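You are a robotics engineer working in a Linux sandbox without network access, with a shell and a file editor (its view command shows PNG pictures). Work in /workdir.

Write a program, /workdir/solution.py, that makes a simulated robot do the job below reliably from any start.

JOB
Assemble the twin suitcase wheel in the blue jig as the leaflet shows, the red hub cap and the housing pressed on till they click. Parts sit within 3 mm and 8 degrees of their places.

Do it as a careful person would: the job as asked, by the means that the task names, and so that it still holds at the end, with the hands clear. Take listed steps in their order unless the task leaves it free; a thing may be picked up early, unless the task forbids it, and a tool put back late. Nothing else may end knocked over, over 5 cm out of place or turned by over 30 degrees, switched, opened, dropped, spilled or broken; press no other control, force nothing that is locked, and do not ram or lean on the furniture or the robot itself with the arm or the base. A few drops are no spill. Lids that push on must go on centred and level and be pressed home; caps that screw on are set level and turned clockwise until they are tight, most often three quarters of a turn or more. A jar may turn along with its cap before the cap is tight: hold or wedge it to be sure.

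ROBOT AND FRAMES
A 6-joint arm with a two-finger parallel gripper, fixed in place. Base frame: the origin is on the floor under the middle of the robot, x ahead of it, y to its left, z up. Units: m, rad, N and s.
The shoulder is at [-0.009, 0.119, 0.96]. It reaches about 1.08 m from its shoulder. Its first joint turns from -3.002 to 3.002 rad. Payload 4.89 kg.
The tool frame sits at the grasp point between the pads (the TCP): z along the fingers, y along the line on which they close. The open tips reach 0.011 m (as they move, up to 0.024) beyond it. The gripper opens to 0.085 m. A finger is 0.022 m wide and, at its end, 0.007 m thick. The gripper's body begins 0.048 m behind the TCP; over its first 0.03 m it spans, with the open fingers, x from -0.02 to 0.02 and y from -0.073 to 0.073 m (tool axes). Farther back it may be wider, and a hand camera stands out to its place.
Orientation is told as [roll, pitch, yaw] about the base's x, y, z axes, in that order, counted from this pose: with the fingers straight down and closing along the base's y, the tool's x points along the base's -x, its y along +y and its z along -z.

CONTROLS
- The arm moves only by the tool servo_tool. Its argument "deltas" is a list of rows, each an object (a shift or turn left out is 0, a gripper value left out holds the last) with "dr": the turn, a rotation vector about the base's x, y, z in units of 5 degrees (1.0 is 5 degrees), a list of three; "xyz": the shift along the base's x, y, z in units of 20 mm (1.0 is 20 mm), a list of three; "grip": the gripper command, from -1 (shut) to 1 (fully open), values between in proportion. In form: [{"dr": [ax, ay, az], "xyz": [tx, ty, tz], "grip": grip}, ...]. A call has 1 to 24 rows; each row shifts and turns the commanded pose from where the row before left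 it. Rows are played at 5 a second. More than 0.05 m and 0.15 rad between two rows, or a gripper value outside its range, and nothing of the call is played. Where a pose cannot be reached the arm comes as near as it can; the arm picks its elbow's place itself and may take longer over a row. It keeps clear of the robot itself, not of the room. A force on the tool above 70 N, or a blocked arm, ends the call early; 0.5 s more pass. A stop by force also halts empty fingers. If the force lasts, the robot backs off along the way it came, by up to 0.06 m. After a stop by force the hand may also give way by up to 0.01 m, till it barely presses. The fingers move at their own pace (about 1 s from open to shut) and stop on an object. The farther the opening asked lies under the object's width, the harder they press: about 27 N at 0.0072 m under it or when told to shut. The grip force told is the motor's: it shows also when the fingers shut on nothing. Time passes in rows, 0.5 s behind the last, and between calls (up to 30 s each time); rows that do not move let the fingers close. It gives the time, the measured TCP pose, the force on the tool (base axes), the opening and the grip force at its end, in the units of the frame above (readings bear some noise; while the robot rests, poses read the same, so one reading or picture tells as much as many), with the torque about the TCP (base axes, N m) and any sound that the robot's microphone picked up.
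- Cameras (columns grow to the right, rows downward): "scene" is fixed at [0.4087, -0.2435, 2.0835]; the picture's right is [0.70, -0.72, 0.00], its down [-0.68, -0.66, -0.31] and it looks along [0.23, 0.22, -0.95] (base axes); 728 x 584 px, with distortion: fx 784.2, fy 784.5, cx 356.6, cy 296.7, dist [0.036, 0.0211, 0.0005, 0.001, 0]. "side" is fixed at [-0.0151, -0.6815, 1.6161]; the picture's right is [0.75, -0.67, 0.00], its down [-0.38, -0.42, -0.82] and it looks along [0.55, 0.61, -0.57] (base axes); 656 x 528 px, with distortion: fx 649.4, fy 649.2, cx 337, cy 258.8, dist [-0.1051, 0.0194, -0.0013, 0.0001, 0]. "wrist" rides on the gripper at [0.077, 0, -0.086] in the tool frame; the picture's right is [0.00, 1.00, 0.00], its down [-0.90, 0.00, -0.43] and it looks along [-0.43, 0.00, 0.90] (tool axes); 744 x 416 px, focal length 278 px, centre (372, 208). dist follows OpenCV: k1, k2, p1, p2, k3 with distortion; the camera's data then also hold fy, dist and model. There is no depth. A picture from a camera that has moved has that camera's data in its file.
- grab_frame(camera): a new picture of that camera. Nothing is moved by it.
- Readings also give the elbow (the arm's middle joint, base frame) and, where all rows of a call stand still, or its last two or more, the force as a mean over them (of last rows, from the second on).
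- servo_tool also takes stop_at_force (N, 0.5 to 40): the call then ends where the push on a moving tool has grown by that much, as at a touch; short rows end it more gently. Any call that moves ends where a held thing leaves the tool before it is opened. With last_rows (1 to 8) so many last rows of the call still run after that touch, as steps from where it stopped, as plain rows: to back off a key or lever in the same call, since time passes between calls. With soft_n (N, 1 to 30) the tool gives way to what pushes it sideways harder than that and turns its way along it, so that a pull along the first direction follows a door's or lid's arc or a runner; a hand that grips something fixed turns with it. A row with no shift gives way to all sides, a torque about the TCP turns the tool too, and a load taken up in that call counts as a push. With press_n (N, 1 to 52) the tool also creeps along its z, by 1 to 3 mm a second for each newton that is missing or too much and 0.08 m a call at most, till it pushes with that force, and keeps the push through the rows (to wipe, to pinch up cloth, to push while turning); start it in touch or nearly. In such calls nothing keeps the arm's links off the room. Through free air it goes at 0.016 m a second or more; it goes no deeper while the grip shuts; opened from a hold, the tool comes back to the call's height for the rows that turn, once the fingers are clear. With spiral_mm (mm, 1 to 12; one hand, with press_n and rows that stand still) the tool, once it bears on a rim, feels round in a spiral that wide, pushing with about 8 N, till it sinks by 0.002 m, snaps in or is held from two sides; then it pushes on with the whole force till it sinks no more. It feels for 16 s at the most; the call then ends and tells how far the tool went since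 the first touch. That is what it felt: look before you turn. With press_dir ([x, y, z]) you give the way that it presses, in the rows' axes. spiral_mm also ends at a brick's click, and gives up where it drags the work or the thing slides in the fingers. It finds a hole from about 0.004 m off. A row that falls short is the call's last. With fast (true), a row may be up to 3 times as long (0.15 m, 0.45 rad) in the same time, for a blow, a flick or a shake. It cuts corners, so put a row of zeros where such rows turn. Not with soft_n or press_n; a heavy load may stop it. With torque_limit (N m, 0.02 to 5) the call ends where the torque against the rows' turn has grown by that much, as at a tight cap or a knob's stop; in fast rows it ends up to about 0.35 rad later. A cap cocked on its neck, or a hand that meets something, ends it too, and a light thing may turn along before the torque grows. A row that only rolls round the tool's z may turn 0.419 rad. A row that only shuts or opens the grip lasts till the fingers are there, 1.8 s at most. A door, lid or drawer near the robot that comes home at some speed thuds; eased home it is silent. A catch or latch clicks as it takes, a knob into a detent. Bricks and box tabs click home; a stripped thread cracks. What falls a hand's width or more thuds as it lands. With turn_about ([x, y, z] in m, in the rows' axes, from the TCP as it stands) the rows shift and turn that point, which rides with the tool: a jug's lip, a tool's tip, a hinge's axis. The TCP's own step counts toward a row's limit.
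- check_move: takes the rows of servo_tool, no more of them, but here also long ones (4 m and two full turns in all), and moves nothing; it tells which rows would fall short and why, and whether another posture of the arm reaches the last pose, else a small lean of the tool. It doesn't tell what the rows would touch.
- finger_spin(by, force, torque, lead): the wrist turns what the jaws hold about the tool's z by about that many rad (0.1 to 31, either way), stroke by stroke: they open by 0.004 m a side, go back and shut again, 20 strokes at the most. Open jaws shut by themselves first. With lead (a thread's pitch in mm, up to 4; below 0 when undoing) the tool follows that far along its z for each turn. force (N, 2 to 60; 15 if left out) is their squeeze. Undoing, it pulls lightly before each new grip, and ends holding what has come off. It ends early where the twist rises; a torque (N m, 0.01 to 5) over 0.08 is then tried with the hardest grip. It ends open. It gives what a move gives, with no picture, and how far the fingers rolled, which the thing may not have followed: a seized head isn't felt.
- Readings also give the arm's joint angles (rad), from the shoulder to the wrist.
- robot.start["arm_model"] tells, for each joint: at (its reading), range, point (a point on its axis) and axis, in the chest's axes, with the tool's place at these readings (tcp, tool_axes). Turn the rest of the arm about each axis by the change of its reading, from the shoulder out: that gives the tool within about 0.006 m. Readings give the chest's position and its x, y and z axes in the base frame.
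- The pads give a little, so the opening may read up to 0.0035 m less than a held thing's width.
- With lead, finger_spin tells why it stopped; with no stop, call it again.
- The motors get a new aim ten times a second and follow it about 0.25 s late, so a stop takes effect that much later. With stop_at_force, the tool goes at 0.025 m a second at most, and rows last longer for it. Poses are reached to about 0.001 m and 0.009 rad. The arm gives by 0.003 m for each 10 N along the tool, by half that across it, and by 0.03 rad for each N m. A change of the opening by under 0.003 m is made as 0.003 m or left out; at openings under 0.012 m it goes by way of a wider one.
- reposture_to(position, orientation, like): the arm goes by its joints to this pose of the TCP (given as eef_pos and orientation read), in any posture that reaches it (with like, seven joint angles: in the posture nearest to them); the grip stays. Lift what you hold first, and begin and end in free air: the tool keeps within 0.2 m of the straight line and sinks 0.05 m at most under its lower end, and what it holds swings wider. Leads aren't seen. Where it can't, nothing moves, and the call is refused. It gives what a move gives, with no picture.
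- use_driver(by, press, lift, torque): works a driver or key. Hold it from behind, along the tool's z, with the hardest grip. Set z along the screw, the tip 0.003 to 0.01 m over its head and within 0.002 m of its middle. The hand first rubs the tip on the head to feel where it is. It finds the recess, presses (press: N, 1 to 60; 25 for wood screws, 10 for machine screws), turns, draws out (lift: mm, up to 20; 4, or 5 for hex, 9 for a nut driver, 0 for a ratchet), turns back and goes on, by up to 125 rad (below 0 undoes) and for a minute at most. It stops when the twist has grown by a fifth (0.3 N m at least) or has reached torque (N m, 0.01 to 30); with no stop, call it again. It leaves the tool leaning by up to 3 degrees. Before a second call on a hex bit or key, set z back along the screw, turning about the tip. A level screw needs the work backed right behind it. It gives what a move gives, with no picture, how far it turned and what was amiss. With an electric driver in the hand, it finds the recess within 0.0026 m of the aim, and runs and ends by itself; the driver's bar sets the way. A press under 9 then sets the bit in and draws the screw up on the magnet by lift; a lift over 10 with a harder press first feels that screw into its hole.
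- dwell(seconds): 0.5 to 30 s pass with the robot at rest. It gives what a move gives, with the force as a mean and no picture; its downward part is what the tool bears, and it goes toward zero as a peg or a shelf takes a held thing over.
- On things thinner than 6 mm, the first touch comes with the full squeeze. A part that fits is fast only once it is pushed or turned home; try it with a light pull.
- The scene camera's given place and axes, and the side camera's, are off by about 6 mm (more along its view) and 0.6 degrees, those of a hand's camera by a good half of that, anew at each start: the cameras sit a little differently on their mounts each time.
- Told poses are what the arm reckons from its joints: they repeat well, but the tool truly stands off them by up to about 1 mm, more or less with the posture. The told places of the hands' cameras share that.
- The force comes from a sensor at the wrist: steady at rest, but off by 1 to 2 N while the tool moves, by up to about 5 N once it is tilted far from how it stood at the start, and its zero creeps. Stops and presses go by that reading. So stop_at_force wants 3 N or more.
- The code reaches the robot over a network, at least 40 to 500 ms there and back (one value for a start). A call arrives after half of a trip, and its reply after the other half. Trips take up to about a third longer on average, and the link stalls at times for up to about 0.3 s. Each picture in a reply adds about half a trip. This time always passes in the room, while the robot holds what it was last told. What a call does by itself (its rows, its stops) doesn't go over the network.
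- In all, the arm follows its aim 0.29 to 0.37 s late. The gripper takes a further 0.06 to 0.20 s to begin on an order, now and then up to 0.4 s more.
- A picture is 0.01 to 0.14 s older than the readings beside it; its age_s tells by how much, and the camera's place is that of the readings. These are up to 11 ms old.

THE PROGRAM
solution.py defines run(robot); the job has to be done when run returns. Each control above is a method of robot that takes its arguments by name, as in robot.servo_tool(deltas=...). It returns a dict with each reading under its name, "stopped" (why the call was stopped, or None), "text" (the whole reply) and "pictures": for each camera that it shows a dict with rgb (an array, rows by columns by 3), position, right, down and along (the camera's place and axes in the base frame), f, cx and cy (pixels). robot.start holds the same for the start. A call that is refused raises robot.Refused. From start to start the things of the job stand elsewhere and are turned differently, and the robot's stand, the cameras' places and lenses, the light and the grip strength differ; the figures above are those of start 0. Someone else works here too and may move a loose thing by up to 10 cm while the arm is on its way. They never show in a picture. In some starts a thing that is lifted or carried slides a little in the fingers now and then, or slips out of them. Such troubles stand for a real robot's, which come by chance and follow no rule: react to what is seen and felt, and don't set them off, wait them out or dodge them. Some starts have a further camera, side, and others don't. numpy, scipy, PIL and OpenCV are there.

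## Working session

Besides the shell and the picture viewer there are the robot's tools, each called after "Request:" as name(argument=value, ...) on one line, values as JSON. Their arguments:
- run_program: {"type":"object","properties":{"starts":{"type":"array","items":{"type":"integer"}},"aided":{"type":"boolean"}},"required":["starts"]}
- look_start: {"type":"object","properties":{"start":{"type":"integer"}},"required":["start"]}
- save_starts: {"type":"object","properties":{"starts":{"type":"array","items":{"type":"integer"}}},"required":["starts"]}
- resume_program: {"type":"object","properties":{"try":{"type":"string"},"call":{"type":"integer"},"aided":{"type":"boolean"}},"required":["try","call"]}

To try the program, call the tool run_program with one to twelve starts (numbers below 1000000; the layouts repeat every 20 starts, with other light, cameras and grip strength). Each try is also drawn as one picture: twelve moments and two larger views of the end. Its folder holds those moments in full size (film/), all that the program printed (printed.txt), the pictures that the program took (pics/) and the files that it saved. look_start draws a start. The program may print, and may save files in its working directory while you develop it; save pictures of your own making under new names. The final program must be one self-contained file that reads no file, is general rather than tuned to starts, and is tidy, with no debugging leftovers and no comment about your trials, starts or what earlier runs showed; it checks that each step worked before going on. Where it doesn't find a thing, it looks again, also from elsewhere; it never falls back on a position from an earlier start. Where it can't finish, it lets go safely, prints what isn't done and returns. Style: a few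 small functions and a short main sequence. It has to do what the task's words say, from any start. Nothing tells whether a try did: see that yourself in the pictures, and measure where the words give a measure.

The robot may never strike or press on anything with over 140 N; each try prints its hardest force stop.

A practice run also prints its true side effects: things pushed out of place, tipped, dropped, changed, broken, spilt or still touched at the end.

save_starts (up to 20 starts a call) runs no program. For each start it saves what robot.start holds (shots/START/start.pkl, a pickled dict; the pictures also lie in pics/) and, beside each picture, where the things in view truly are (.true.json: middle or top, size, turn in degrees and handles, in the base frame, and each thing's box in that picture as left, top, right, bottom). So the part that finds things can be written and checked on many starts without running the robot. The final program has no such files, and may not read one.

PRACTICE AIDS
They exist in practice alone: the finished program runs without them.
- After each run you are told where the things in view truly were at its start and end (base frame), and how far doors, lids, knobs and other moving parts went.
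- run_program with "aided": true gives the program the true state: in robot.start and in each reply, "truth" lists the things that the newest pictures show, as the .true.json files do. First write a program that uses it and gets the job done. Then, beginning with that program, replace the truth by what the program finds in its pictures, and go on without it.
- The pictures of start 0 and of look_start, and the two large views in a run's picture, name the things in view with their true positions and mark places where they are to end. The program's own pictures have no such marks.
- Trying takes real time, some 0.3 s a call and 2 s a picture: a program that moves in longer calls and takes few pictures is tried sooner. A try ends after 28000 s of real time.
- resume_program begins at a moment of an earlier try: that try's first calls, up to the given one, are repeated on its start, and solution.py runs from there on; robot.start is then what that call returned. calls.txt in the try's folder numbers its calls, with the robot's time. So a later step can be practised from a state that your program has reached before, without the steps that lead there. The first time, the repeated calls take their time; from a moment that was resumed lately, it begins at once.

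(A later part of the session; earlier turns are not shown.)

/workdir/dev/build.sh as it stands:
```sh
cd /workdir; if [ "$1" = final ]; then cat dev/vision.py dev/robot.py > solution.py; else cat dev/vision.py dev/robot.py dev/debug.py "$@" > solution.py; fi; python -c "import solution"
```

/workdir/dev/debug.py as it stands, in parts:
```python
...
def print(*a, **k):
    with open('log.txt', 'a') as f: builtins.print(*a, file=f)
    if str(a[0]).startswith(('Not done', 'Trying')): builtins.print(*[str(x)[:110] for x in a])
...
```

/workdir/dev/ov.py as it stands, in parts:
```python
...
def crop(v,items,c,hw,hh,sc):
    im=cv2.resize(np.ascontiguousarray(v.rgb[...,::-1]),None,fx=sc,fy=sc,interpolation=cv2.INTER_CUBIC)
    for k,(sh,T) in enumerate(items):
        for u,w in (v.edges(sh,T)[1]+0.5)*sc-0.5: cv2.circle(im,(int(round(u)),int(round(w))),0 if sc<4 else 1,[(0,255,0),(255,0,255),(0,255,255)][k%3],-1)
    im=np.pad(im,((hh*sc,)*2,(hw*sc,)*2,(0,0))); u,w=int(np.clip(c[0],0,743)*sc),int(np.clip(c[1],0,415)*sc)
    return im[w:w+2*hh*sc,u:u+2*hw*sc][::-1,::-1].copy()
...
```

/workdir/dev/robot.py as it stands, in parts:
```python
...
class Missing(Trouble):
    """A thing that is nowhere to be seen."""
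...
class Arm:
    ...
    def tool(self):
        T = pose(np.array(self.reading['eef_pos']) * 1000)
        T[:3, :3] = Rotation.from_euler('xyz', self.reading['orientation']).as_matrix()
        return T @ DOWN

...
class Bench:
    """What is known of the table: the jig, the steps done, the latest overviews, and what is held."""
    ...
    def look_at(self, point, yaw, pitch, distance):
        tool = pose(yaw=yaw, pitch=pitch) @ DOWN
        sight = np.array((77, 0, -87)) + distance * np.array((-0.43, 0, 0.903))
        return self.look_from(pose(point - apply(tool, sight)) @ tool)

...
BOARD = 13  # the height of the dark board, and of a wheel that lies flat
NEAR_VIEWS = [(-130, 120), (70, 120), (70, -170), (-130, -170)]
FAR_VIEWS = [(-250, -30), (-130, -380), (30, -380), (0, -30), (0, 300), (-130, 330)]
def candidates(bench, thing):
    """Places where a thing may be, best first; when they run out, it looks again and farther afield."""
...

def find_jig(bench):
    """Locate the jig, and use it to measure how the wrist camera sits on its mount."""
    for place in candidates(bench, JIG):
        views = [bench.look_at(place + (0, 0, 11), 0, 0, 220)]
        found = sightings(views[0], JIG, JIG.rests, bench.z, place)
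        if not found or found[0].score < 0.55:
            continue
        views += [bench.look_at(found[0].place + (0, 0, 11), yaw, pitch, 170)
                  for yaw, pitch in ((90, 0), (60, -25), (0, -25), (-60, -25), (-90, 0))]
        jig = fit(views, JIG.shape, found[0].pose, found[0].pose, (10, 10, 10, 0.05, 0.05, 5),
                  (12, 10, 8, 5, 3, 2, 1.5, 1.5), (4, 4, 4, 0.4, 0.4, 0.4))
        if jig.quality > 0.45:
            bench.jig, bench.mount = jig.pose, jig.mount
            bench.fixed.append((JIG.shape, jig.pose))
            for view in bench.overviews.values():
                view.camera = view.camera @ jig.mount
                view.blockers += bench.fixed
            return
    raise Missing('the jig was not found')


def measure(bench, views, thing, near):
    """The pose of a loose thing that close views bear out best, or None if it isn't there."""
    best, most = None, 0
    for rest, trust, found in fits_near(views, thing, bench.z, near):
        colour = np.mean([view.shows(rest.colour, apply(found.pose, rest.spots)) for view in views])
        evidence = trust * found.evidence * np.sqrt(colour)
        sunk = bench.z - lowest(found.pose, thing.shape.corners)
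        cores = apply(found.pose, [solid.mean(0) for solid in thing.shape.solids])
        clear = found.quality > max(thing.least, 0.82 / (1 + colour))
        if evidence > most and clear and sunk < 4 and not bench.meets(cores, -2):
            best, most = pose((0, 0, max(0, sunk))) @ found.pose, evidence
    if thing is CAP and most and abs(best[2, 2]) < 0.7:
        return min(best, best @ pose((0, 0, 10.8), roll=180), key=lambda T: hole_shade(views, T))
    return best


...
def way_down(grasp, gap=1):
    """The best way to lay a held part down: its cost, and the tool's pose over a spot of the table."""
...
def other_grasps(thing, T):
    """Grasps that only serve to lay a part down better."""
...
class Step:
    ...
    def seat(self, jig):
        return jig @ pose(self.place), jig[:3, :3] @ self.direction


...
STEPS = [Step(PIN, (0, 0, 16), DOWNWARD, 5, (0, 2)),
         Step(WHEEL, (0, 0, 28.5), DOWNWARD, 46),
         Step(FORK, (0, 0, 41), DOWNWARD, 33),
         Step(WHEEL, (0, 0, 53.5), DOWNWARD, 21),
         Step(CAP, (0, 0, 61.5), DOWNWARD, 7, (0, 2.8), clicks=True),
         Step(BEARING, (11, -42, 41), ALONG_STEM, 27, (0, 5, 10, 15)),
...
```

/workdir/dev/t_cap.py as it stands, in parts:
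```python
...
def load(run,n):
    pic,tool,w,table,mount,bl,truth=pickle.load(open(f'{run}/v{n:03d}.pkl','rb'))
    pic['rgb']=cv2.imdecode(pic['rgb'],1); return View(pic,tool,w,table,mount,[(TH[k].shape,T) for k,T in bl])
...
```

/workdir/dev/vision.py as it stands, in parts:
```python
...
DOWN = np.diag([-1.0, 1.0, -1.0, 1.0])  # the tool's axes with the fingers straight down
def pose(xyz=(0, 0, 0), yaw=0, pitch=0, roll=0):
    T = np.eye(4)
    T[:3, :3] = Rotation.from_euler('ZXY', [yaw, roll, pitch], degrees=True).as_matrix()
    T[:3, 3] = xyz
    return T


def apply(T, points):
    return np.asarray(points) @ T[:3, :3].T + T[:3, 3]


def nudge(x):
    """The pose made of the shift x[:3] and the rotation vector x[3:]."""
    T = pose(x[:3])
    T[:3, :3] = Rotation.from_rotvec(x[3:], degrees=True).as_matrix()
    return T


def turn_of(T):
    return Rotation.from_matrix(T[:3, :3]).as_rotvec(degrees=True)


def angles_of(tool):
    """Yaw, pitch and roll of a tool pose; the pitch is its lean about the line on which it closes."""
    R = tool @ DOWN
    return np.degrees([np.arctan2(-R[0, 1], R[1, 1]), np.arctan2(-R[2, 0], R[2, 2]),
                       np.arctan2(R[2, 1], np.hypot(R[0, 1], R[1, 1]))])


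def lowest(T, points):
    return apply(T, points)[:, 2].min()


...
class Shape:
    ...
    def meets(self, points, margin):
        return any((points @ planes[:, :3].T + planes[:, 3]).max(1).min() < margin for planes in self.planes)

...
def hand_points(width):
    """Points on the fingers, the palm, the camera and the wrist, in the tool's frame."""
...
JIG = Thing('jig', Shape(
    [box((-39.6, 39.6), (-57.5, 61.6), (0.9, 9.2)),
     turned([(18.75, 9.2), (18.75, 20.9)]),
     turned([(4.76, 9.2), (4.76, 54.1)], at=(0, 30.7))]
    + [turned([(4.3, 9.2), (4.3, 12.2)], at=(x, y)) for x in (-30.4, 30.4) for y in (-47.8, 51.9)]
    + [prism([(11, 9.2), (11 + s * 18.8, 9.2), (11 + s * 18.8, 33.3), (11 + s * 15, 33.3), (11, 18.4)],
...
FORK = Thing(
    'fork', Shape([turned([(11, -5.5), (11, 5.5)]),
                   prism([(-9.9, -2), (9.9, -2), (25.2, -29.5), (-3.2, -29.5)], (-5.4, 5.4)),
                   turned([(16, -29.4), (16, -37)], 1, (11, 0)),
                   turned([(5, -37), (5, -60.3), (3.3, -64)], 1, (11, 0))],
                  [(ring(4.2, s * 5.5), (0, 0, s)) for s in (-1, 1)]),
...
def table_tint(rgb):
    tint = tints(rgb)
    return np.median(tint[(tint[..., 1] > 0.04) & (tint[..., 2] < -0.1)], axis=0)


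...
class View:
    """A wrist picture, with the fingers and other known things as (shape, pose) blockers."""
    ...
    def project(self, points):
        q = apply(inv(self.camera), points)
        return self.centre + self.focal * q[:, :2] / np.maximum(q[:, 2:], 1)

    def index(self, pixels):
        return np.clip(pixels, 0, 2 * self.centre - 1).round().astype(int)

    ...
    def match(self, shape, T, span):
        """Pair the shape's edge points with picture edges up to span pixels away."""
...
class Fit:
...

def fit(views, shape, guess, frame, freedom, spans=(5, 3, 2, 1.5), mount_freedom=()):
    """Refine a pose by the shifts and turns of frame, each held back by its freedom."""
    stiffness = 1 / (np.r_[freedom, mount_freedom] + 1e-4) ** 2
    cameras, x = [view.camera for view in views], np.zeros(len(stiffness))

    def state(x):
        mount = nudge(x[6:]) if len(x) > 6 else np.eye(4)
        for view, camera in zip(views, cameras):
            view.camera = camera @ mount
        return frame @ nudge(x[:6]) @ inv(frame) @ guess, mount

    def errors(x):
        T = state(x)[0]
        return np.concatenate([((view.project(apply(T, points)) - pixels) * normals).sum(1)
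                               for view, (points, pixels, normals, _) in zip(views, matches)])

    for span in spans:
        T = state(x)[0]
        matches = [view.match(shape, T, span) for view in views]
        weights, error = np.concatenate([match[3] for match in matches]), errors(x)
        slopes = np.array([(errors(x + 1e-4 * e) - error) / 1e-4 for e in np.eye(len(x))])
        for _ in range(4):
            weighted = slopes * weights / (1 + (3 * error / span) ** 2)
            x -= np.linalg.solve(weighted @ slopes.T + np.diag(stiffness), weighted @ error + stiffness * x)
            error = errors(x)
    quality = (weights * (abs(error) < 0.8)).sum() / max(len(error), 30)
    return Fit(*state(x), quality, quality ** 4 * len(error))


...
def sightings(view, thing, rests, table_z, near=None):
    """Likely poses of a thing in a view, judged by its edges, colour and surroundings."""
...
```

```bash
cd /workdir && cat > dev/t_245.py <<'EOF'
import sys, json, glob, time; sys.path.insert(0,'dev')
from vision import *
np.set_printoptions(precision=1,suppress=True,linewidth=200)
def raw(run,n):
    d=json.load(open(f'{run}/pics/{n:03d}_wrist.json')); d['rgb']=np.ascontiguousarray(cv2.imread(f'{run}/pics/{n:03d}_wrist.png')[...,::-1]); return d
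CAMT=np.eye(4); CAMT[:3,3]=(77,0,-86); s,c=0.4298,0.9029; CAMT[:3,:3]=np.c_[(0,1,0),(-c,0,-s),(-s,0,c)]
def tool_of(d):
    C=pose(np.array(d['position'])*1000); C[:3,:3]=np.c_[d['right'],d['down'],d['along']]
    T=C@inv(CAMT); T[:3,:3]=Rotation.from_matrix(T[:3,:3]).as_matrix(); return T
def nums(run): return sorted(int(f.split('/')[-1].split('_')[0]) for f in glob.glob(run+'/pics/*_wrist.json'))[1:]
def view(run,n,table,mount=np.eye(4),bl=(),w=85):
    d=raw(run,n); return View(d,tool_of(d),w,table,mount,bl)
def calibrate(run):
    ns=nums(run); table=table_tint(raw(run,ns[0])['rgb'])
    vs=[view(run,n,table) for n in ns[4:10]]
    f=sightings(vs[0],JIG,JIG.rests,740)[0]
    jig=fit(vs,JIG.shape,f.pose,f.pose,(10,10,10,.05,.05,5),(12,10,8,5,3,2,1.5,1.5),(4,4,4,.4,.4,.4))
    return table,jig
if __name__=='__main__':
    run=sys.argv[1]; table,jig=calibrate(run); print('table',table.round(3).tolist(),'jig',jig.pose[:3,3],jig.quality,jig.mount[:3,3],turn_of(jig.mount))
    for n in nums(run)[:int(sys.argv[2])]:
        T=tool_of(raw(run,n)); print(n,T[:3,3].round().astype(int).tolist(),angles_of(T).round().astype(int).tolist(),end=' | ')
EOF
python dev/t_245.py runs/035_start245 125
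```

```text
table [4.929999828338623, 0.2280000001192093, -0.36399999260902405] jig [716.6 156.6 737.8] 0.42893744 [ 2.4 -0.  -0.2] [-0.9 -0.1 -0.1]
4 [588, 180, 1030] [0, 0, 0] | 8 [788, 180, 1029] [0, 0, 0] | 12 [788, -110, 1030] [0, 0, 0] | 16 [588, -109, 1030] [0, 0, 0] | 20 [692, 154, 871] [0, 0, 0] | 25 [713, 158, 826] [90, 0, 0] | 31 [700, 133, 821] [60, -25, 0] | 37 [687, 156, 821] [0, -25, 0] | 43 [700, 179, 821] [-60, -25, 0] | 49 [712, 154, 826] [-90, 0, 0] | 55 [588, 180, 1030] [0, 0, 0] | 59 [788, 180, 1030] [0, 0, 0] | 63 [789, -110, 1030] [0, 0, 0] | 67 [588, -109, 1030] [0, 0, 0] | 71 [691, 153, 871] [0, 0, 0] | 76 [712, 158, 827] [90, 0, 0] | 82 [699, 133, 821] [60, -25, 0] | 88 [687, 156, 821] [0, -25, 0] | 94 [699, 178, 820] [-60, -25, 0] | 100 [713, 154, 826] [-90, 0, 0] | 105 [648, 286, 842] [80, 0, 0] | 108 [646, 288, 841] [0, 0, 0] | 112 [648, 290, 841] [-80, 0, 0] | 118 [692, 287, 844] [0, 0, 0] | 128 [717, 160, 857] [-89, 0, 0] | 131 [719, 152, 822] [-90, 16, 0] | 147 [696, 138, 848] [0, -15, 0] | 150 [709, 158, 848] [-70, -15, 0] | 154 [709, 117, 848] [70, -15, 0] | 158 [584, 277, 1026] [0, 0, 0] | 162 [785, 277, 1026] [0, 0, 0] | 165 [785, -13, 1026] [0, 0, 0] | 168 [585, -13, 1026] [0, 0, 0] | 172 [711, 327, 842] [80, -1, 0] | 175 [710, 329, 842] [0, 0, 0] | 178 [712, 331, 842] [-80, 0, 0] | 183 [586, 277, 1026] [0, 0, 0] | 186 [785, 278, 1026] [0, 0, 0] | 190 [785, -12, 1026] [0, 0, 0] | 193 [585, -12, 1027] [0, 0, 0] | 196 [710, 326, 842] [80, 0, 0] | 200 [708, 328, 842] [0, 0, 0] | 203 [710, 330, 842] [-80, 0, 0] | 207 [738, -70, 842] [80, 0, 0] | 210 [736, -69, 842] [0, 0, 0] | 213 [738, -66, 842] [-80, 0, 0] | 217 [656, -62, 842] [80, 0, 0] | 220 [655, -60, 842] [0, 0, 0] | 223 [656, -58, 842] [-80, 0, 0] | 227 [897, 165, 843] [80, 0, 0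] | 230 [896, 167, 842] [0, 0, 0] | 233 [898, 169, 842] [-80, 0, 0] | 238 [465, 128, 1027] [0, 0, 0] | 241 [585, -223, 1026] [0, 0, 0] | 244 [746, -222, 1027] [0, 0, 0] | 247 [716, 127, 1027] [0, 0, 0] | 251 [716, 457, 1027] [0, 0, 0] | 254 [586, 487, 1027] [0, 0, 0] | 257 [712, 326, 842] [80, 0, 0] | 260 [711, 329, 842] [0, 0, 0] | 264 [712, 331, 842] [-80, 0, 0] | 267 [538, 291, 842] [80, 0, 0] | 270 [536, 293, 842] [0, 0, 0] | 273 [539, 296, 842] [-80, 0, 0] | 277 [647, -48, 842] [80, 0, 0] | 280 [646, -46, 842] [0, 0, 0] | 283 [647, -44, 841] [-80, 0, 0] | 287 [697, 302, 842] [80, 0, 0] | 290 [695, 305, 841] [0, 0, 0] | 293 [697, 306, 842] [-80, 0, 0] | 299 [755, 330, 844] [0, 0, 0] | 306 [696, 138, 849] [0, -15, 0] | 309 [710, 158, 849] [-70, -15, 0] | 312 [710, 117, 849] [70, -15, 0] | 317 [585, 277, 1026] [0, 0, 0] | 320 [785, 277, 1026] [0, 0, 0] | 323 [785, -13, 1026] [0, 0, 0] | 326 [585, -13, 1026] [0, 0, 0] | 329 [711, 326, 842] [80, 0, 0] | 332 [710, 328, 842] [0, 0, 0] | 336 [711, 330, 842] [-80, 0, 0] | 347 [717, 159, 856] [-89, 0, 0] | 351 [718, 159, 830] [-89, 0, 0] | 362 [696, 137, 849] [0, -15, 0] | 365 [796, 223, 841] [80, 0, 0] | 368 [794, 225, 841] [0, 0, 0] | 372 [796, 227, 841] [-80, 0, 0] | 375 [521, 294, 841] [80, 0, 0] | 378 [519, 295, 841] [0, 0, 0] | 381 [521, 297, 841] [-80, 0, 0] | 386 [585, 276, 1026] [0, 0, 0] | 389 [785, 276, 1026] [0, 0, 0] | 392 [785, -12, 1027] [0, 0, 0] | 395 [585, -12, 1026] [0, 0, 0] | 398 [522, 292, 843] [80, 0, 0] | 401 [520, 294, 842] [0, 0, 0] | 405 [522, 296, 841] [-80, 0, 0] | 408 [794, 220, 842] [80, 0, 0] | 411 [792, 223, 842] [0, 0, 0] | 414 [794, 225, 841] [-80, 0, 0] | 418 [899, 163, 842] [80, 0, 0] | 421 [897, 165, 842] [0, 0, 0] | 424 [899, 167, 841] [-80, 0, 0] | 427 [887, 226, 842] [80, 0, 0] | 430 [886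, 230, 842] [0, 0, 0] | 433 [888, 232, 842] [-80, 0, 0] | 438 [465, 128, 1026] [0, 0, 0] | 441 [585, -222, 1026] [0, 0, 0] | 444 [745, -222, 1027] [0, 0, 0] | 447 [715, 127, 1026] [0, 0, 0] | 450 [715, 457, 1027] [0, 0, 0] | 453 [586, 487, 1027] [0, 0, 0] | 456 [524, 293, 842] [80, 0, 0] | 459 [523, 295, 842] [0, 0, 0] | 463 [524, 298, 842] [-80, 0, 0] | 466 [795, 226, 842] [80, 0, 0] | 469 [794, 228, 842] [0, 0, 0] | 472 [795, 230, 841] [-80, 0, 0] | 476 [902, 76, 842] [80, 0, 0] | 479 [901, 77, 841] [0, 0, 0] | 482 [903, 79, 841] [-80, 0, 0] | 485 [869, 323, 842] [80, 0, 0] | 488 [867, 326, 841] [0, 0, 0] | 491 [869, 328, 841] [-80, 0, 0] | 494 [906, -186, 842] [80, 0, 0] | 
```

```bash
cd /workdir && cat > dev/t_245b.py <<'EOF'
from t_245 import *
from ov import crop
run='runs/035_start245'; ns=nums(run); table=table_tint(raw(run,ns[0])['rgb'])
vs=[view(run,n,table) for n in ns[4:10]]
f=sightings(vs[0],JIG,JIG.rests,740)[0]
jig=fit(vs,JIG.shape,f.pose,f.pose,(10,10,10,.05,.05,5),(12,10,8,5,3,2,1.5,1.5),(4,4,4,.4,.4,.4))
print(jig.quality)
ims=[]
for v in vs[:4]:
    c=v.project([jig.pose[:3,3]+(0,0,15)])[0]
    ims.append(np.vstack([crop(v,[],c,120,120,2),crop(v,[(JIG.shape,jig.pose)],c,120,120,2)]))
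cv2.imwrite('view/a.png',np.hstack(ims))
EOF
cd dev && cd .. && PYTHONPATH=dev python dev/t_245b.py
```

```text
Traceback (most recent call last):
  File "/workdir/dev/t_245b.py", line 1, in <module>
    from t_245 import *
  File "/workdir/dev/t_245.py", line 2, in <module>
    from vision import *
  File "/workdir/dev/vision.py", line 11, in <module>
    import cv2
ModuleNotFoundError: No module named 'cv2'
```

View /workdir/view/a.png

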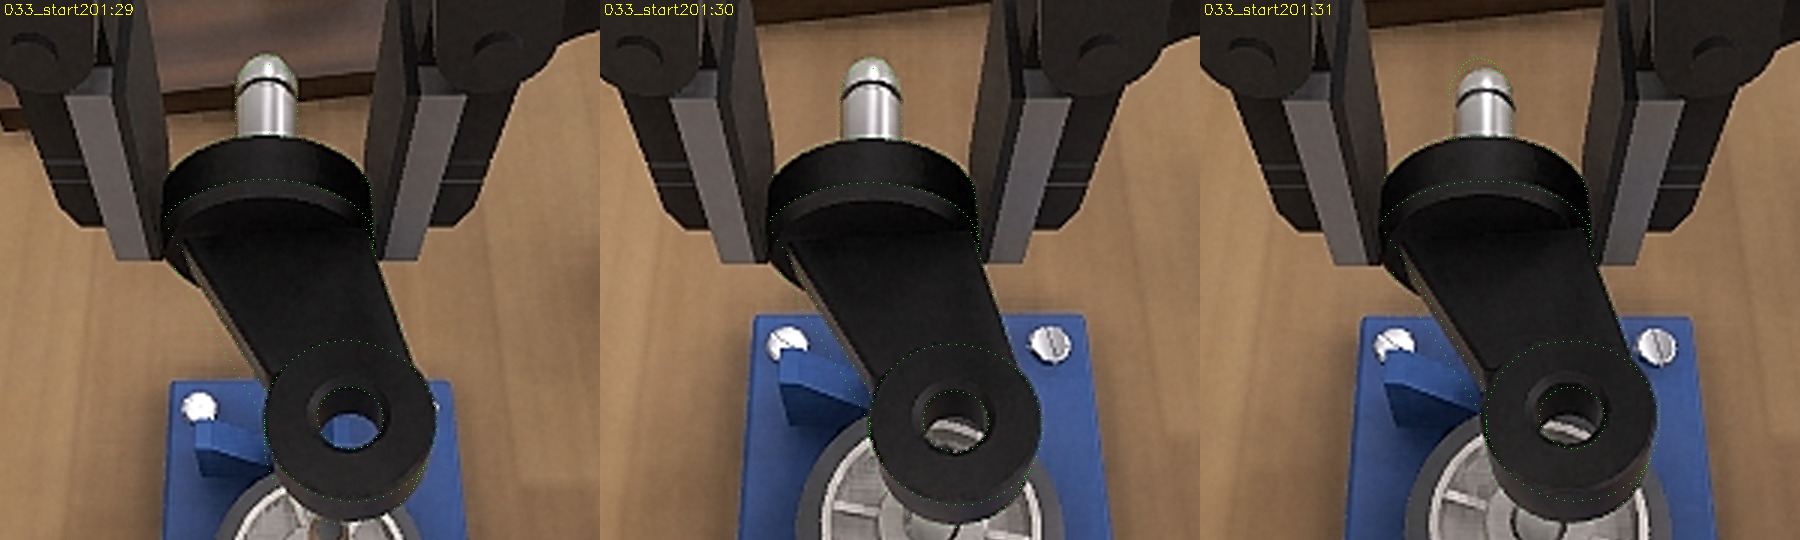

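```bash
cd /workdir && python dev/t_245b.py
```

```text
0.42893744
```

View /workdir/view/a.png

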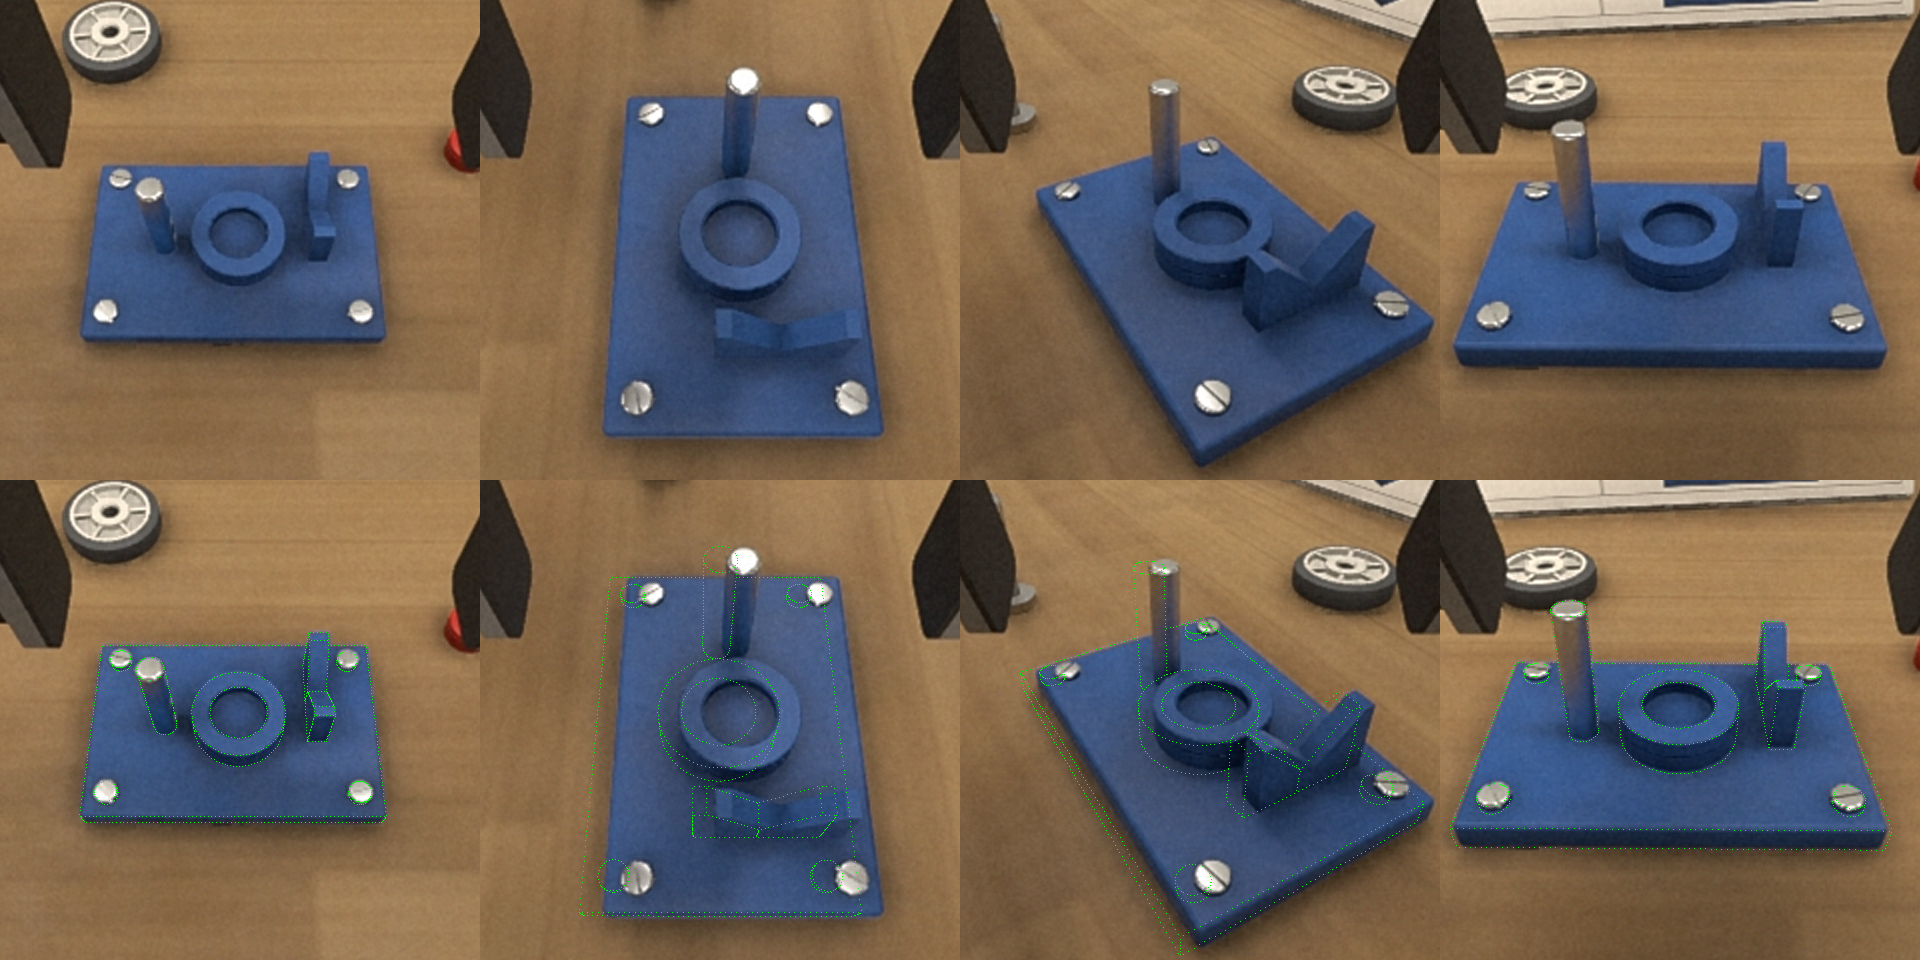

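```bash
cd /workdir && cat > dev/t_jig.py <<'EOF'
"""capture range of the jig + mount fit, with extra mount errors"""
from t_245 import *
rng=np.random.default_rng(1)
runs=sorted(glob.glob('runs/03[345]_*'))
FREE=(10,10,10,.05,.05,5); MF=(4,4,4,.4,.4,.4)
def old(vs,f): return fit(vs,JIG.shape,f.pose,f.pose,FREE,(12,10,8,5,3,2,1.5,1.5),MF)
if __name__=='__main__':
  for run in runs:
    ns=nums(run); table=table_tint(raw(run,ns[0])['rgb'])
    vs=[view(run,n,table) for n in ns[4:10]]
    f=sightings(vs[0],JIG,JIG.rests,740)[0]; t0=time.time()
    sc=[(sightings(v,JIG,JIG.rests,740,f.place) or [None])[0] for v in vs]; t1=time.time()
    j=old(vs,f)
    print(run[-3:],'q %.2f'%j.quality,j.pose[:3,3],j.mount[:3,3],turn_of(j.mount),'scores',[round(float(s.score),2) if s else None for s in sc],'off',[round(float(norm((s.pose-j.pose)[:2,3]))) if s else None for s in sc],'%.0fs %.0fs'%(t1-t0,time.time()-t1))
EOF
timeout 550 python dev/t_jig.py
```

```text
200 q 0.80 [770.2  60.2 740.8] [0.5 0.3 7.7] [ 0.2  0.3 -0.2] scores [0.76, 0.77, 0.55, 0.72, 0.5, 0.75] off [2, 2, 5, 2, 2, 2] 2s 1s
201 q 0.86 [720.4  10.4 741.2] [0.  0.3 2.5] [ 0.3  0.3 -0. ] scores [0.87, 0.78, 0.53, 0.7, 0.5, 0.71] off [3, 3, 2, 2, 2, 3] 2s 1s
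202 q 0.82 [770.3 110.6 740.9] [2.3 1.7 1.4] [0.1 0.2 0.3] scores [0.84, 0.73, 0.52, 0.61, 0.42, 0.68] off [3, 3, 7, 3, 8, 3] 2s 1s
203 q 0.81 [720.1  60.5 740. ] [-0.5 -0.7  0. ] [-0.3  0.1  0.1] scores [0.83, 0.66, 0.48, 0.57, 0.42, 0.62] off [0, 2, 4, 2, 6, 1] 2s 1s
204 q 0.77 [720.1  10.4 741.4] [3.8 2.6 6. ] [-0.  -0.1  0.4] scores [0.81, 0.8, 0.53, 0.64, 0.46, 0.74] off [4, 3, 9, 4, 9, 4] 2s 1s
205 q 0.84 [720.4 160.2 740.9] [-1.6 -1.7  1.5] [ 0.1  0.4 -0.1] scores [0.84, 0.75, 0.52, 0.7, 0.49, 0.69] off [3, 4, 2, 5, 1, 4] 2s 1s
206 q 0.87 [670.   60.9 741.1] [-1.4  0.9  2.4] [-0.  -0.  -0.1] scores [0.86, 0.76, 0.51, 0.62, 0.49, 0.7] off [2, 2, 5, 3, 9, 2] 2s 1s
207 q 0.88 [670.  110.4 740.7] [ 3.1  1.8 -3.4] [0.1 0.1 0. ] scores [0.83, 0.61, 0.48, 0.57, 0.45, 0.63] off [3, 3, 7, 3, 8, 5] 2s 1s
208 q 0.75 [670.1 -39.8 741.4] [ 3.6 -3.5  5.8] [-0.3  0.2  0.2] scores [0.73, 0.75, 0.53, 0.74, 0.52, 0.74] off [5, 6, 7, 8, 5, 6] 2s 1s
209 q 0.79 [669.7  60.6 740.5] [-1.4  0.7 -7.5] [-0.2  0.5 -0.2] scores [0.74, 0.56, 0.42, 0.51, 0.44, 0.51] off [1, 4, 9, 1, 9, 4] 2s 1s
210 q 0.84 [769.7 -39.7 740.7] [-1.4 -1.6 -7.7] [ 0.1 -0.3  0.3] scores [0.79, 0.54, 0.46, 0.56, 0.45, 0.58] off [5, 3, 1, 6, 4, 3] 2s 1s
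211 q 0.80 [720.5  10.3 739.9] [-3.2 -0.4 -4. ] [-0.2  0.2 -0.2] scores [0.8, 0.56, 0.42, 0.56, 0.43, 0.57] off [3, 3, 4, 4, 5, 3] 2s 1s
212 q 0.86 [770.1  10.7 740.6] [-0.  -4.5  4.2] [ 0.1 -0.2  0.3] scores [0.83, 0.81, 0.6, 0.78, 0.55, 0.79] off [6, 7, 11, 9, 5, 6] 2s 1s
213 q 0.83 [720.2  60.1 740.8] [ 3.4 -0.2 -5.6] [-0.1  0.1  0.1] scores [0.8, 0.55, 0.44, 0.56, 0.44, 0.56] off [3, 4, 6, 2, 6, 3] 2s 1s
214 q 0.85 [669.8 110.2 741.1] [-0.4 -4.2 -2.5] [-0.2 -0.1  0.1] scores [0.85, 0.68, 0.52, 0.66, 0.49, 0.67] off [5, 7, 2, 7, 3, 5] 2s 1s
215 q 0.82 [719.3 -40.  740.9] [-1.8  2.7 -2.5] [-0.2  0.3  0.3] scores [0.82, 0.6, 0.44, 0.54, 0.45, 0.62] off [2, 4, 10, 6, 13, 4] 2s 1s
216 q 0.76 [769.7 109.5 740.8] [ 0.5 -4.4  6.1] [-0.2 -0.1 -0.1] scores [0.78, 0.78, 0.54, 0.74, 0.54, 0.75] off [6, 6, 7, 7, 4, 6] 2s 1s
217 q 0.83 [670.1   9.7 740.6] [-5.2 -3.1  4.6] [0.3 0.4 0.1] scores [0.81, 0.81, 0.57, 0.75, 0.57, 0.76] off [7, 8, 3, 9, 7, 7] 2s 1s
218 q 0.79 [669.8 110.2 740.7] [ 1.7  0.4 -0.2] [-0.   0.5 -0.1] scores [0.83, 0.7, 0.49, 0.58, 0.44, 0.63] off [3, 3, 6, 3, 5, 3] 2s 1s
219 q 0.85 [670.4 109.6 740.7] [ 1.1 -3.4  6.4] [-0.5  0.4 -0.4] scores [0.83, 0.81, 0.55, 0.76, 0.51, 0.77] off [3, 4, 4, 5, 4, 4] 2s 1s
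220 q 0.84 [769.5  59.1 739.7] [ 1.5 -1.8 -2. ] [-0.2 -0.1  0.3] scores [0.86, 0.64, 0.49, 0.56, 0.43, 0.6] off [1, 1, 4, 3, 5, 1] 2s 1s
225 q 0.83 [720.1 159.4 740.1] [ 1.2 -0.7  1.7] [-0.2  0.   0.2] scores [0.85, 0.7, 0.53, 0.6, 0.46, 0.69] off [1, 2, 5, 2, 6, 1] 2s 1s
227 q 0.78 [671.1 109.8 740.5] [0.6 0.2 2. ] [ 0.   0.1 -0.1] scores [0.84, 0.7, 0.48, 0.63, 0.45, 0.68] off [2, 3, 4, 1, 5, 1] 2s 1s
230 q 0.87 [769.8 -38.5 741. ] [ 0.8  0.6 -4. ] [ 0.1 -0.2 -0.1] scores [0.83, 0.6, 0.48, 0.56, 0.44, 0.62] off [2, 1, 2, 1, 8, 1] 2s 1s
240 q 0.86 [769.6  60.1 740.3] [-2.5  1.4  3.1] [-0.2  0.1 -0.1] scores [0.87, 0.71, 0.49, 0.6, 0.47, 0.69] off [3, 3, 6, 6, 13, 4] 2s 1s
241 q 0.84 [720.3   9.9 740. ] [ 2.8 -1.2 -1.1] [-0.   0.4 -0.2] scores [0.84, 0.68, 0.5, 0.62, 0.46, 0.65] off [4, 6, 5, 3, 5, 4] 2s 1s
242 q 0.82 [769.7 110.8 741.1] [-2.2 -2.2  2.4] [ 0.1  0.4 -0.2] scores [0.81, 0.79, 0.56, 0.73, 0.51, 0.71] off [5, 4, 2, 7, 4, 4] 2s 1s
243 q 0.76 [719.9  60.4 741. ] [-0.8 -2.4  4.5] [ 0.2  0.2 -0.2] scores [0.8, 0.79, 0.53, 0.71, 0.5, 0.75] off [5, 5, 2, 6, 4, 5] 2s 1s
244 q 0.74 [720.7   9.8 740.7] [-0.2 -3.2  0.5] [-0.  -0.1  0.8] scores [0.82, 0.71, 0.52, 0.68, 0.48, 0.64] off [5, 6, 2, 8, 2, 5] 2s 1s
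245 q 0.43 [716.6 156.6 737.8] [ 2.4 -0.  -0.2] [-0.9 -0.1 -0.1] scores [0.82, 0.61, 0.46, 0.53, 0.44, 0.57] off [4, 10, 15, 7, 18, 13] 2s 1s
246 q 0.87 [670.2  60.5 741. ] [-1.6  1.1 -3.5] [-0.2 -0.4  0.1] scores [0.82, 0.61, 0.4, 0.57, 0.45, 0.57] off [4, 4, 8, 4, 11, 3] 2s 1s
247 q 0.80 [669.4 110.3 739.9] [ 2.  -3.5  3.4] [ 0.1  0.1 -0. ] scores [0.84, 0.8, 0.54, 0.72, 0.52, 0.76] off [5, 5, 4, 6, 1, 5] 2s 1s
248 q 0.87 [670.8 -40.  740.3] [ 2.7 -2.6 -2.5] [-0.5  0.1  0.1] scores [0.85, 0.62, 0.48, 0.58, 0.45, 0.63] off [3, 4, 5, 1, 5, 3] 2s 1s
249 q 0.84 [669.7  60.3 740.7] [1.  3.4 2.6] [ 0.2  0.7 -0.2] scores [0.84, 0.69, 0.48, 0.6, 0.45, 0.69] off [4, 3, 9, 5, 10, 5] 2s 1s
250 q 0.77 [770.3 -39.6 740.5] [-1.3 -2.8 -2.3] [-0.1 -0.3  0.1] scores [0.82, 0.65, 0.48, 0.6, 0.46, 0.64] off [5, 6, 1, 3, 3, 3] 2s 1s
251 q 0.85 [720.7  10.7 741.1] [ 1.6  0.2 -5.3] [-0.3  0.2 -0.2] scores [0.79, 0.57, 0.44, 0.58, 0.41, 0.59] off [2, 2, 5, 1, 7, 3] 2s 1s
```

```bash
cd /workdir && cp dev/vision.py dev/vision_v7.py && cp dev/robot.py dev/robot_v7.py && python - <<'EOF'
s=open('dev/vision.py').read()
s=s.replace('''def fit(views, shape, guess, frame, freedom, spans=(5, 3, 2, 1.5), mount_freedom=()):
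    """Refine a pose by the shifts and turns of frame, each held back by its freedom."""
''','''def fit(views, shape, guess, frame, freedom, spans=(5, 3, 2, 1.5), mount_freedom=(), apparent=()):
    """Refine a pose by the shifts and turns of frame, each held back by its freedom.

    Where the views disagree, the first edges are looked for at the pose that is apparent in each.
    """
''')
s=s.replace('''    for span in spans:
        T = state(x)[0]
        matches = [view.match(shape, T, span) for view in views]
''','''    for span in spans:
        poses, apparent = apparent or [state(x)[0]] * len(views), ()
        matches = [view.match(shape, T, span) for view, T in zip(views, poses)]
''')
open('dev/vision.py','w').write(s)
EOF
cat > dev/t_jig2.py <<'EOF'
from t_jig import *
def apparent(v,f):
    s=(sightings(v,JIG,JIG.rests,740,f.place) or [f])[0]
    return fit([v],JIG.shape,s.pose,s.pose,FREE,(12,8,5,3,2)).pose
tot={}
for run in runs[int(sys.argv[1])::2]:
    ns=nums(run); table=table_tint(raw(run,ns[0])['rgb'])
    for extra in (0,1):
        M=nudge(extra*rng.normal(size=6)*(5,5,6,.6,.6,.6))
        def vs(): return [view(run,n,table,M) for n in ns[4:10]]
        v=vs(); f=sightings(v[0],JIG,JIG.rests,740)[0]; ap=[apparent(x,f) for x in v]
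        r={'old':old(v,f)}
        r['new']=fit(vs(),JIG.shape,f.pose,f.pose,FREE,(12,10,8,5,3,2,1.5,1.5),MF,ap)
        r['new6']=fit(vs(),JIG.shape,f.pose,f.pose,FREE,(6,8,5,3,2,1.5,1.5),MF,ap)
        for k,j in r.items(): tot.setdefault((extra,k),[]).append(j.quality>0.65)
        if min(j.quality for j in r.values())<0.7: print(run[-3:],extra,{k:(round(float(j.quality),2),j.pose[:3,3].round(1).tolist()) for k,j in r.items()})
print({k:(int(sum(v)),len(v)) for k,v in tot.items()})
EOF
(timeout 560 python dev/t_jig2.py 0 > /tmp/j0.txt 2>&1 &) ; timeout 560 python dev/t_jig2.py 1 > /tmp/j1.txt 2>&1; sleep 8; cat /tmp/j0.txt /tmp/j1.txt
```

```text
204 1 {'old': (0.3, [710.5, 19.4, 737.3]), 'new': (0.77, [720.1, 10.4, 741.4]), 'new6': (0.77, [720.1, 10.4, 741.5])}
210 1 {'old': (0.52, [770.6, -38.4, 743.2]), 'new': (0.84, [769.7, -39.7, 740.8]), 'new6': (0.84, [769.7, -39.7, 740.8])}
214 1 {'old': (0.46, [672.6, 113.4, 743.8]), 'new': (0.85, [669.8, 110.2, 741.1]), 'new6': (0.85, [669.8, 110.2, 741.1])}
216 1 {'old': (0.5, [770.7, 108.4, 743.0]), 'new': (0.76, [769.7, 109.5, 740.8]), 'new6': (0.77, [769.7, 109.5, 740.8])}
220 1 {'old': (0.54, [770.2, 58.1, 742.2]), 'new': (0.84, [769.5, 59.1, 739.7]), 'new6': (0.84, [769.5, 59.1, 739.7])}
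244 1 {'old': (0.33, [726.4, 4.2, 743.8]), 'new': (0.74, [720.7, 9.8, 740.7]), 'new6': (0.75, [720.7, 9.8, 740.7])}
248 1 {'old': (0.45, [668.7, -38.9, 738.4]), 'new': (0.87, [670.8, -40.0, 740.3]), 'new6': (0.87, [670.8, -40.0, 740.4])}
{(0, 'old'): (18, 18), (0, 'new'): (18, 18), (0, 'new6'): (18, 18), (1, 'old'): (11, 18), (1, 'new'): (18, 18), (1, 'new6'): (18, 18)}
205 1 {'old': (0.31, [711.3, 169.9, 737.7]), 'new': (0.84, [720.3, 160.2, 741.0]), 'new6': (0.84, [720.3, 160.2, 741.0])}
217 1 {'old': (0.64, [670.5, 10.1, 741.4]), 'new': (0.83, [670.1, 9.7, 740.6]), 'new6': (0.84, [670.1, 9.7, 740.6])}
225 1 {'old': (0.53, [721.2, 158.2, 742.5]), 'new': (0.83, [720.1, 159.4, 740.1]), 'new6': (0.82, [720.1, 159.4, 740.1])}
245 0 {'old': (0.43, [716.6, 156.6, 737.8]), 'new': (0.84, [720.1, 160.1, 741.3]), 'new6': (0.84, [720.1, 160.1, 741.3])}
245 1 {'old': (0.41, [719.7, 154.5, 741.4]), 'new': (0.84, [720.1, 160.1, 741.3]), 'new6': (0.84, [720.1, 160.1, 741.3])}
247 1 {'old': (0.47, [671.6, 107.9, 743.0]), 'new': (0.8, [669.4, 110.3, 740.0]), 'new6': (0.8, [669.4, 110.3, 740.0])}
249 1 {'old': (0.3, [661.9, 57.6, 734.2]), 'new': (0.84, [669.7, 60.3, 740.7]), 'new6': (0.84, [669.7, 60.3, 740.7])}
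{(0, 'old'): (17, 18), (0, 'new'): (18, 18), (0, 'new6'): (18, 18), (1, 'old'): (12, 18), (1, 'new'): (18, 18), (1, 'new6'): (18, 18)}
```

```bash
cd /workdir && python - <<'EOF'
s=open('dev/robot.py').read()
old=s[s.index("def find_jig(bench):"):s.index("def measure(bench")]
new='''def apparent_jig(view, table_z, guess):
    """Where the jig seems to be in one view, through a camera that sits a little off."""
    T = (sightings(view, JIG, JIG.rests, table_z, guess.place) or [guess])[0].pose
    return fit([view], JIG.shape, T, T, JIG_FREEDOM, (12, 8, 5, 3, 2)).pose


def find_jig(bench):
    """Locate the jig, and use it to measure how the wrist camera sits on its mount."""
    for place in candidates(bench, JIG):
        views = [bench.look_at(place + (0, 0, 11), 0, 0, 220)]
        found = sightings(views[0], JIG, JIG.rests, bench.z, place)
        if not found or found[0].score < 0.55:
            continue
        views += [bench.look_at(found[0].place + (0, 0, 11), yaw, pitch, 170)
                  for yaw, pitch in ((90, 0), (60, -25), (0, -25), (-60, -25), (-90, 0))]
        jig = fit(views, JIG.shape, found[0].pose, found[0].pose, JIG_FREEDOM, (12, 10, 8, 5, 3, 2, 1.5, 1.5),
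                  (4, 4, 4, 0.4, 0.4, 0.4), [apparent_jig(view, bench.z, found[0]) for view in views])
        if jig.quality > 0.58:
            bench.jig, bench.mount = jig.pose, jig.mount
            bench.fixed.append((JIG.shape, jig.pose))
            for view in bench.overviews.values():
                view.camera = view.camera @ jig.mount
                view.blockers += bench.fixed
            return
    raise Missing('the jig was not found')


'''
s=s.replace(old,new)
s=s.replace("NEAR_VIEWS = [(-130, 120)","JIG_FREEDOM = (10, 10, 10, 0.05, 0.05, 5)\nNEAR_VIEWS = [(-130, 120)")
open('dev/robot.py','w').write(s)
EOF
sh dev/build.sh final; python dev/t_245.py runs/035_start242 75; echo; cat dev/t_plan.py | head -40
```

```text
table [4.900000095367432, 0.22200000286102295, -0.3449999988079071] jig [769.7 110.8 741.1] 0.8192051 [-2.2 -2.2  2.4] [ 0.1  0.4 -0.2]
3 [590, 181, 1030] [0, 0, 0] | 7 [791, 180, 1031] [0, 0, 0] | 11 [789, -109, 1031] [0, 0, 0] | 15 [590, -109, 1031] [0, 0, 0] | 19 [756, 112, 872] [0, 0, 0] | 24 [774, 117, 827] [90, 0, 0] | 30 [762, 92, 823] [60, -25, 0] | 36 [749, 114, 823] [0, -25, 0] | 42 [762, 134, 823] [-60, -25, 0] | 48 [774, 109, 827] [-90, 0, 0] | 54 [530, 18, 847] [80, 0, 0] | 58 [530, 18, 847] [0, 0, 0] | 61 [530, 17, 847] [-80, 0, 0] | 67 [569, 15, 850] [-15, 0, 0] | 77 [769, 111, 861] [-90, 0, 0] | 81 [771, 111, 821] [-90, 0, 0] | 92 [750, 91, 855] [0, -15, 0] | 96 [842, 75, 847] [80, 0, 0] | 99 [842, 74, 847] [0, 0, 0] | 103 [843, 74, 847] [-80, 0, 0] | 111 [882, 74, 821] [-15, 0, 0] | 124 [750, 91, 856] [0, -15, 0] | 126 [750, 91, 856] [0, -15, 0] | 130 [763, 110, 854] [-70, -15, 0] | 133 [763, 73, 855] [70, -15, 0] | 138 [640, 231, 1032] [0, 0, 0] | 141 [840, 231, 1032] [0, 0, 0] | 145 [840, -59, 1032] [0, 0, 0] | 148 [640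, -59, 1031] [0, 0, 0] | 151 [818, 81, 847] [80, 0, 0] | 155 [818, 81, 847] [0, 0, 0] | 158 [818, 80, 847] [-80, 0, 0] | 165 [858, 81, 820] [-15, 0, 0] | 173 [770, 111, 878] [-90, 0, 0] | 176 [770, 110, 839] [-90, 0, 0] | 188 [750, 90, 855] [0, -15, 0] | 191 [792, -76, 847] [80, 0, 0] | 194 [792, -77, 847] [0, 0, 0] | 198 [792, -77, 847] [-80, 0, 0] | 207 [834, -95, 844] [-96, 0, 0] | 218 [750, 91, 856] [0, -15, 0] | 220 [750, 91, 856] [0, -15, 0] | 223 [762, 109, 854] [-70, -15, 0] | 227 [763, 72, 855] [70, -15, 0] | 231 [639, 230, 1032] [0, 0, 0] | 234 [839, 230, 1032] [0, 0, 0] | 238 [839, -59, 1032] [0, 0, 0] | 241 [640, -59, 1032] [0, 0, 0] | 244 [640, 231, 1032] [0, 0, 0] | 248 [840, 231, 1031] [0, 0, 0] | 251 [840, -59, 1032] [0, 0, 0] | 255 [640, -58, 1032] [0, 0, 0] | 258 [656, 29, 847] [80, 0, 0] | 261 [656, 29, 847] [0, 0, 0] | 265 [657, 28, 847] [-80, 0, 0] | 269 [741, -93, 847] [80, 0, 0] | 272 [741, -93, 847] [0, 0, 0] | 275 [741, -93, 847] [-80, 0, 0] | 280 [749, 91, 855] [0, -15, 0] | 282 [749, 91, 855] [0, -15, 0] | 285 [762, 110, 855] [-70, -15, 0] | 288 [762, 73, 855] [70, -15, 0] | 292 [641, 231, 1032] [0, 0, 0] | 296 [840, 230, 1032] [0, 0, 0] | 299 [840, -58, 1033] [0, 0, 0] | 302 [640, -58, 1032] [0, 0, 0] | 305 [640, 231, 1031] [0, 0, 0] | 308 [840, 231, 1031] [0, 0, 0] | 312 [840, -59, 1031] [0, 0, 0] | 315 [640, -60, 1031] [0, 0, 0] | 319 [740, -93, 847] [80, 0, 0] | 322 [740, -93, 847] [0, 0, 0] | 325 [740, -94, 847] [-80, 0, 0] | 330 [749, 91, 855] [0, -15, 0] | 332 [749, 91, 855] [0, -15, 0] | 
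"""how often the planner finds no grasp for parts lying close to the jig"""
import sys,time; sys.path.insert(0,'/workdir')
src=open('dev/vision.py').read()+open('dev/robot.py').read(); exec(src)
from multiprocessing import Pool
np.set_printoptions(precision=0,suppress=True,linewidth=200)
def one(a):
    k,seed=a; rng=np.random.default_rng(seed); th=STEPS[k].thing
    b=Bench(None); b.fixed=[(JIG.shape,b.jig)]+[(s.thing.shape,s.seat(b.jig)[0]) for s in STEPS[:k]]; b.unclear=lambda *a:0
    rests=[r for r in th.rests if r.slack]; i=rng.integers(len(rests)); rest=rests[i]; yaw=rng.uniform(-180,180); d=rng.uniform(0,2*np.pi); gap=rng.uniform(0,12)
    for r in range(40,200):
        T=b.jig@pose((r*np.cos(d),r*np.sin(d),-rest.raised),yaw)@lying(th.shape,rest)
        if not b.meets(apply(T,th.shape.points),gap): break
    try: g=plan_grasp(b,th,T,[]); return th.name,i,grasp_cost(b,g,[]),None
    except Trouble: return th.name,i,np.inf,(T[:2,3]-b.jig[:2,3],round(yaw),round(gap))
if __name__=='__main__':
    t0=time.time()
    with Pool(2) as p: res=p.map(one,[(k,s) for k in (0,3,2,4,5,6) for s in range(40)])
    for key in sorted({r[:2] for r in res}):
        rs=[r for r in res if r[:2]==key]; print(*key,f'fail {sum(r[2]==np.inf for r in rs)}/{len(rs)}')
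    print(time.time()-t0)
```

```bash
cd /workdir && cat > dev/t_242.py <<'EOF'
from t_245 import *
from ov import crop
exec(open('dev/vision.py').read()+open('dev/robot.py').read())
run='runs/035_start242'; ns=nums(run); table=table_tint(raw(run,ns[0])['rgb'])
def view(run,n,table,mount=np.eye(4),bl=(),w=85):
    d=raw(run,n); return View(d,tool_of(d),w,table,mount,bl)
vs=[view(run,n,table) for n in ns[4:10]]; f=sightings(vs[0],JIG,JIG.rests,740)[0]
jig=fit(vs,JIG.shape,f.pose,f.pose,JIG_FREEDOM,(12,10,8,5,3,2,1.5,1.5),(4,4,4,.4,.4,.4))
b=Bench(None); b.jig=jig.pose; b.mount=jig.mount; b.table=table; b.fixed=[(JIG.shape,b.jig)]+[(s.thing.shape,s.seat(b.jig)[0]) for s in STEPS[:2]]
b.overviews={n:view(run,n,table,b.mount,b.fixed) for n in (244,248,251,255)}
vs=[view(run,n,table,b.mount,b.fixed) for n in (269,272,275)]
T=measure(b,vs,FORK,np.array([780,-93,768.]))
if __name__=='__main__':
    print(apply(T,(8,-26.5,0)),angles_of(T@DOWN),'low',lowest(T,FORK.shape.corners)-b.z, 'hub',T[:3,3],'collar',apply(T,(11,-33,0)),'tip',apply(T,(11,-64,0)))
    cv2.imwrite('view/a.png',np.hstack([np.vstack([crop(v,it,v.project([apply(T,(8,-26.5,0))])[0],90,70,3) for it in ([],[(FORK.shape,T)])]) for v in vs]))
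    import collections; why=collections.Counter()
    for g in other_grasps(FORK,T):
        shape,(yaw,pitch,roll)=g.thing.shape,angles_of(g.tool); floor=lowest(g.tool@g.held,shape.corners)
        r=('yaw' if abs(yaw)>140 else 'pitch' if not -24<pitch<30 else 'floor' if lowest(g.tool,hand_points(g.width))<floor+.8 else 'self' if shape.meets(apply(inv(g.held),hand_points(g.width+4)),.5) else 'down' if way_down(g)[0]==np.inf else 'ok')
        why[(g.width,round(yaw),round(roll),r)]+=1
    for k,v in sorted(why.items()): print(k,v)
EOF
python dev/t_242.py
```

```text
[776.4 -92.1 769.2] [-12.9  89.5 -28. ] low 11.727957926706495 hub [782.4 -65.6 763.8] collar [774.9 -99.1 769.6] tip [ 768.8 -125.8  784.2]
(32, -118, -26, 'down') 116
(32, -118, -26, 'floor') 28
(32, -103, 0, 'down') 144
(32, 62, 26, 'down') 116
(32, 62, 26, 'floor') 28
(32, 77, 0, 'down') 144
```

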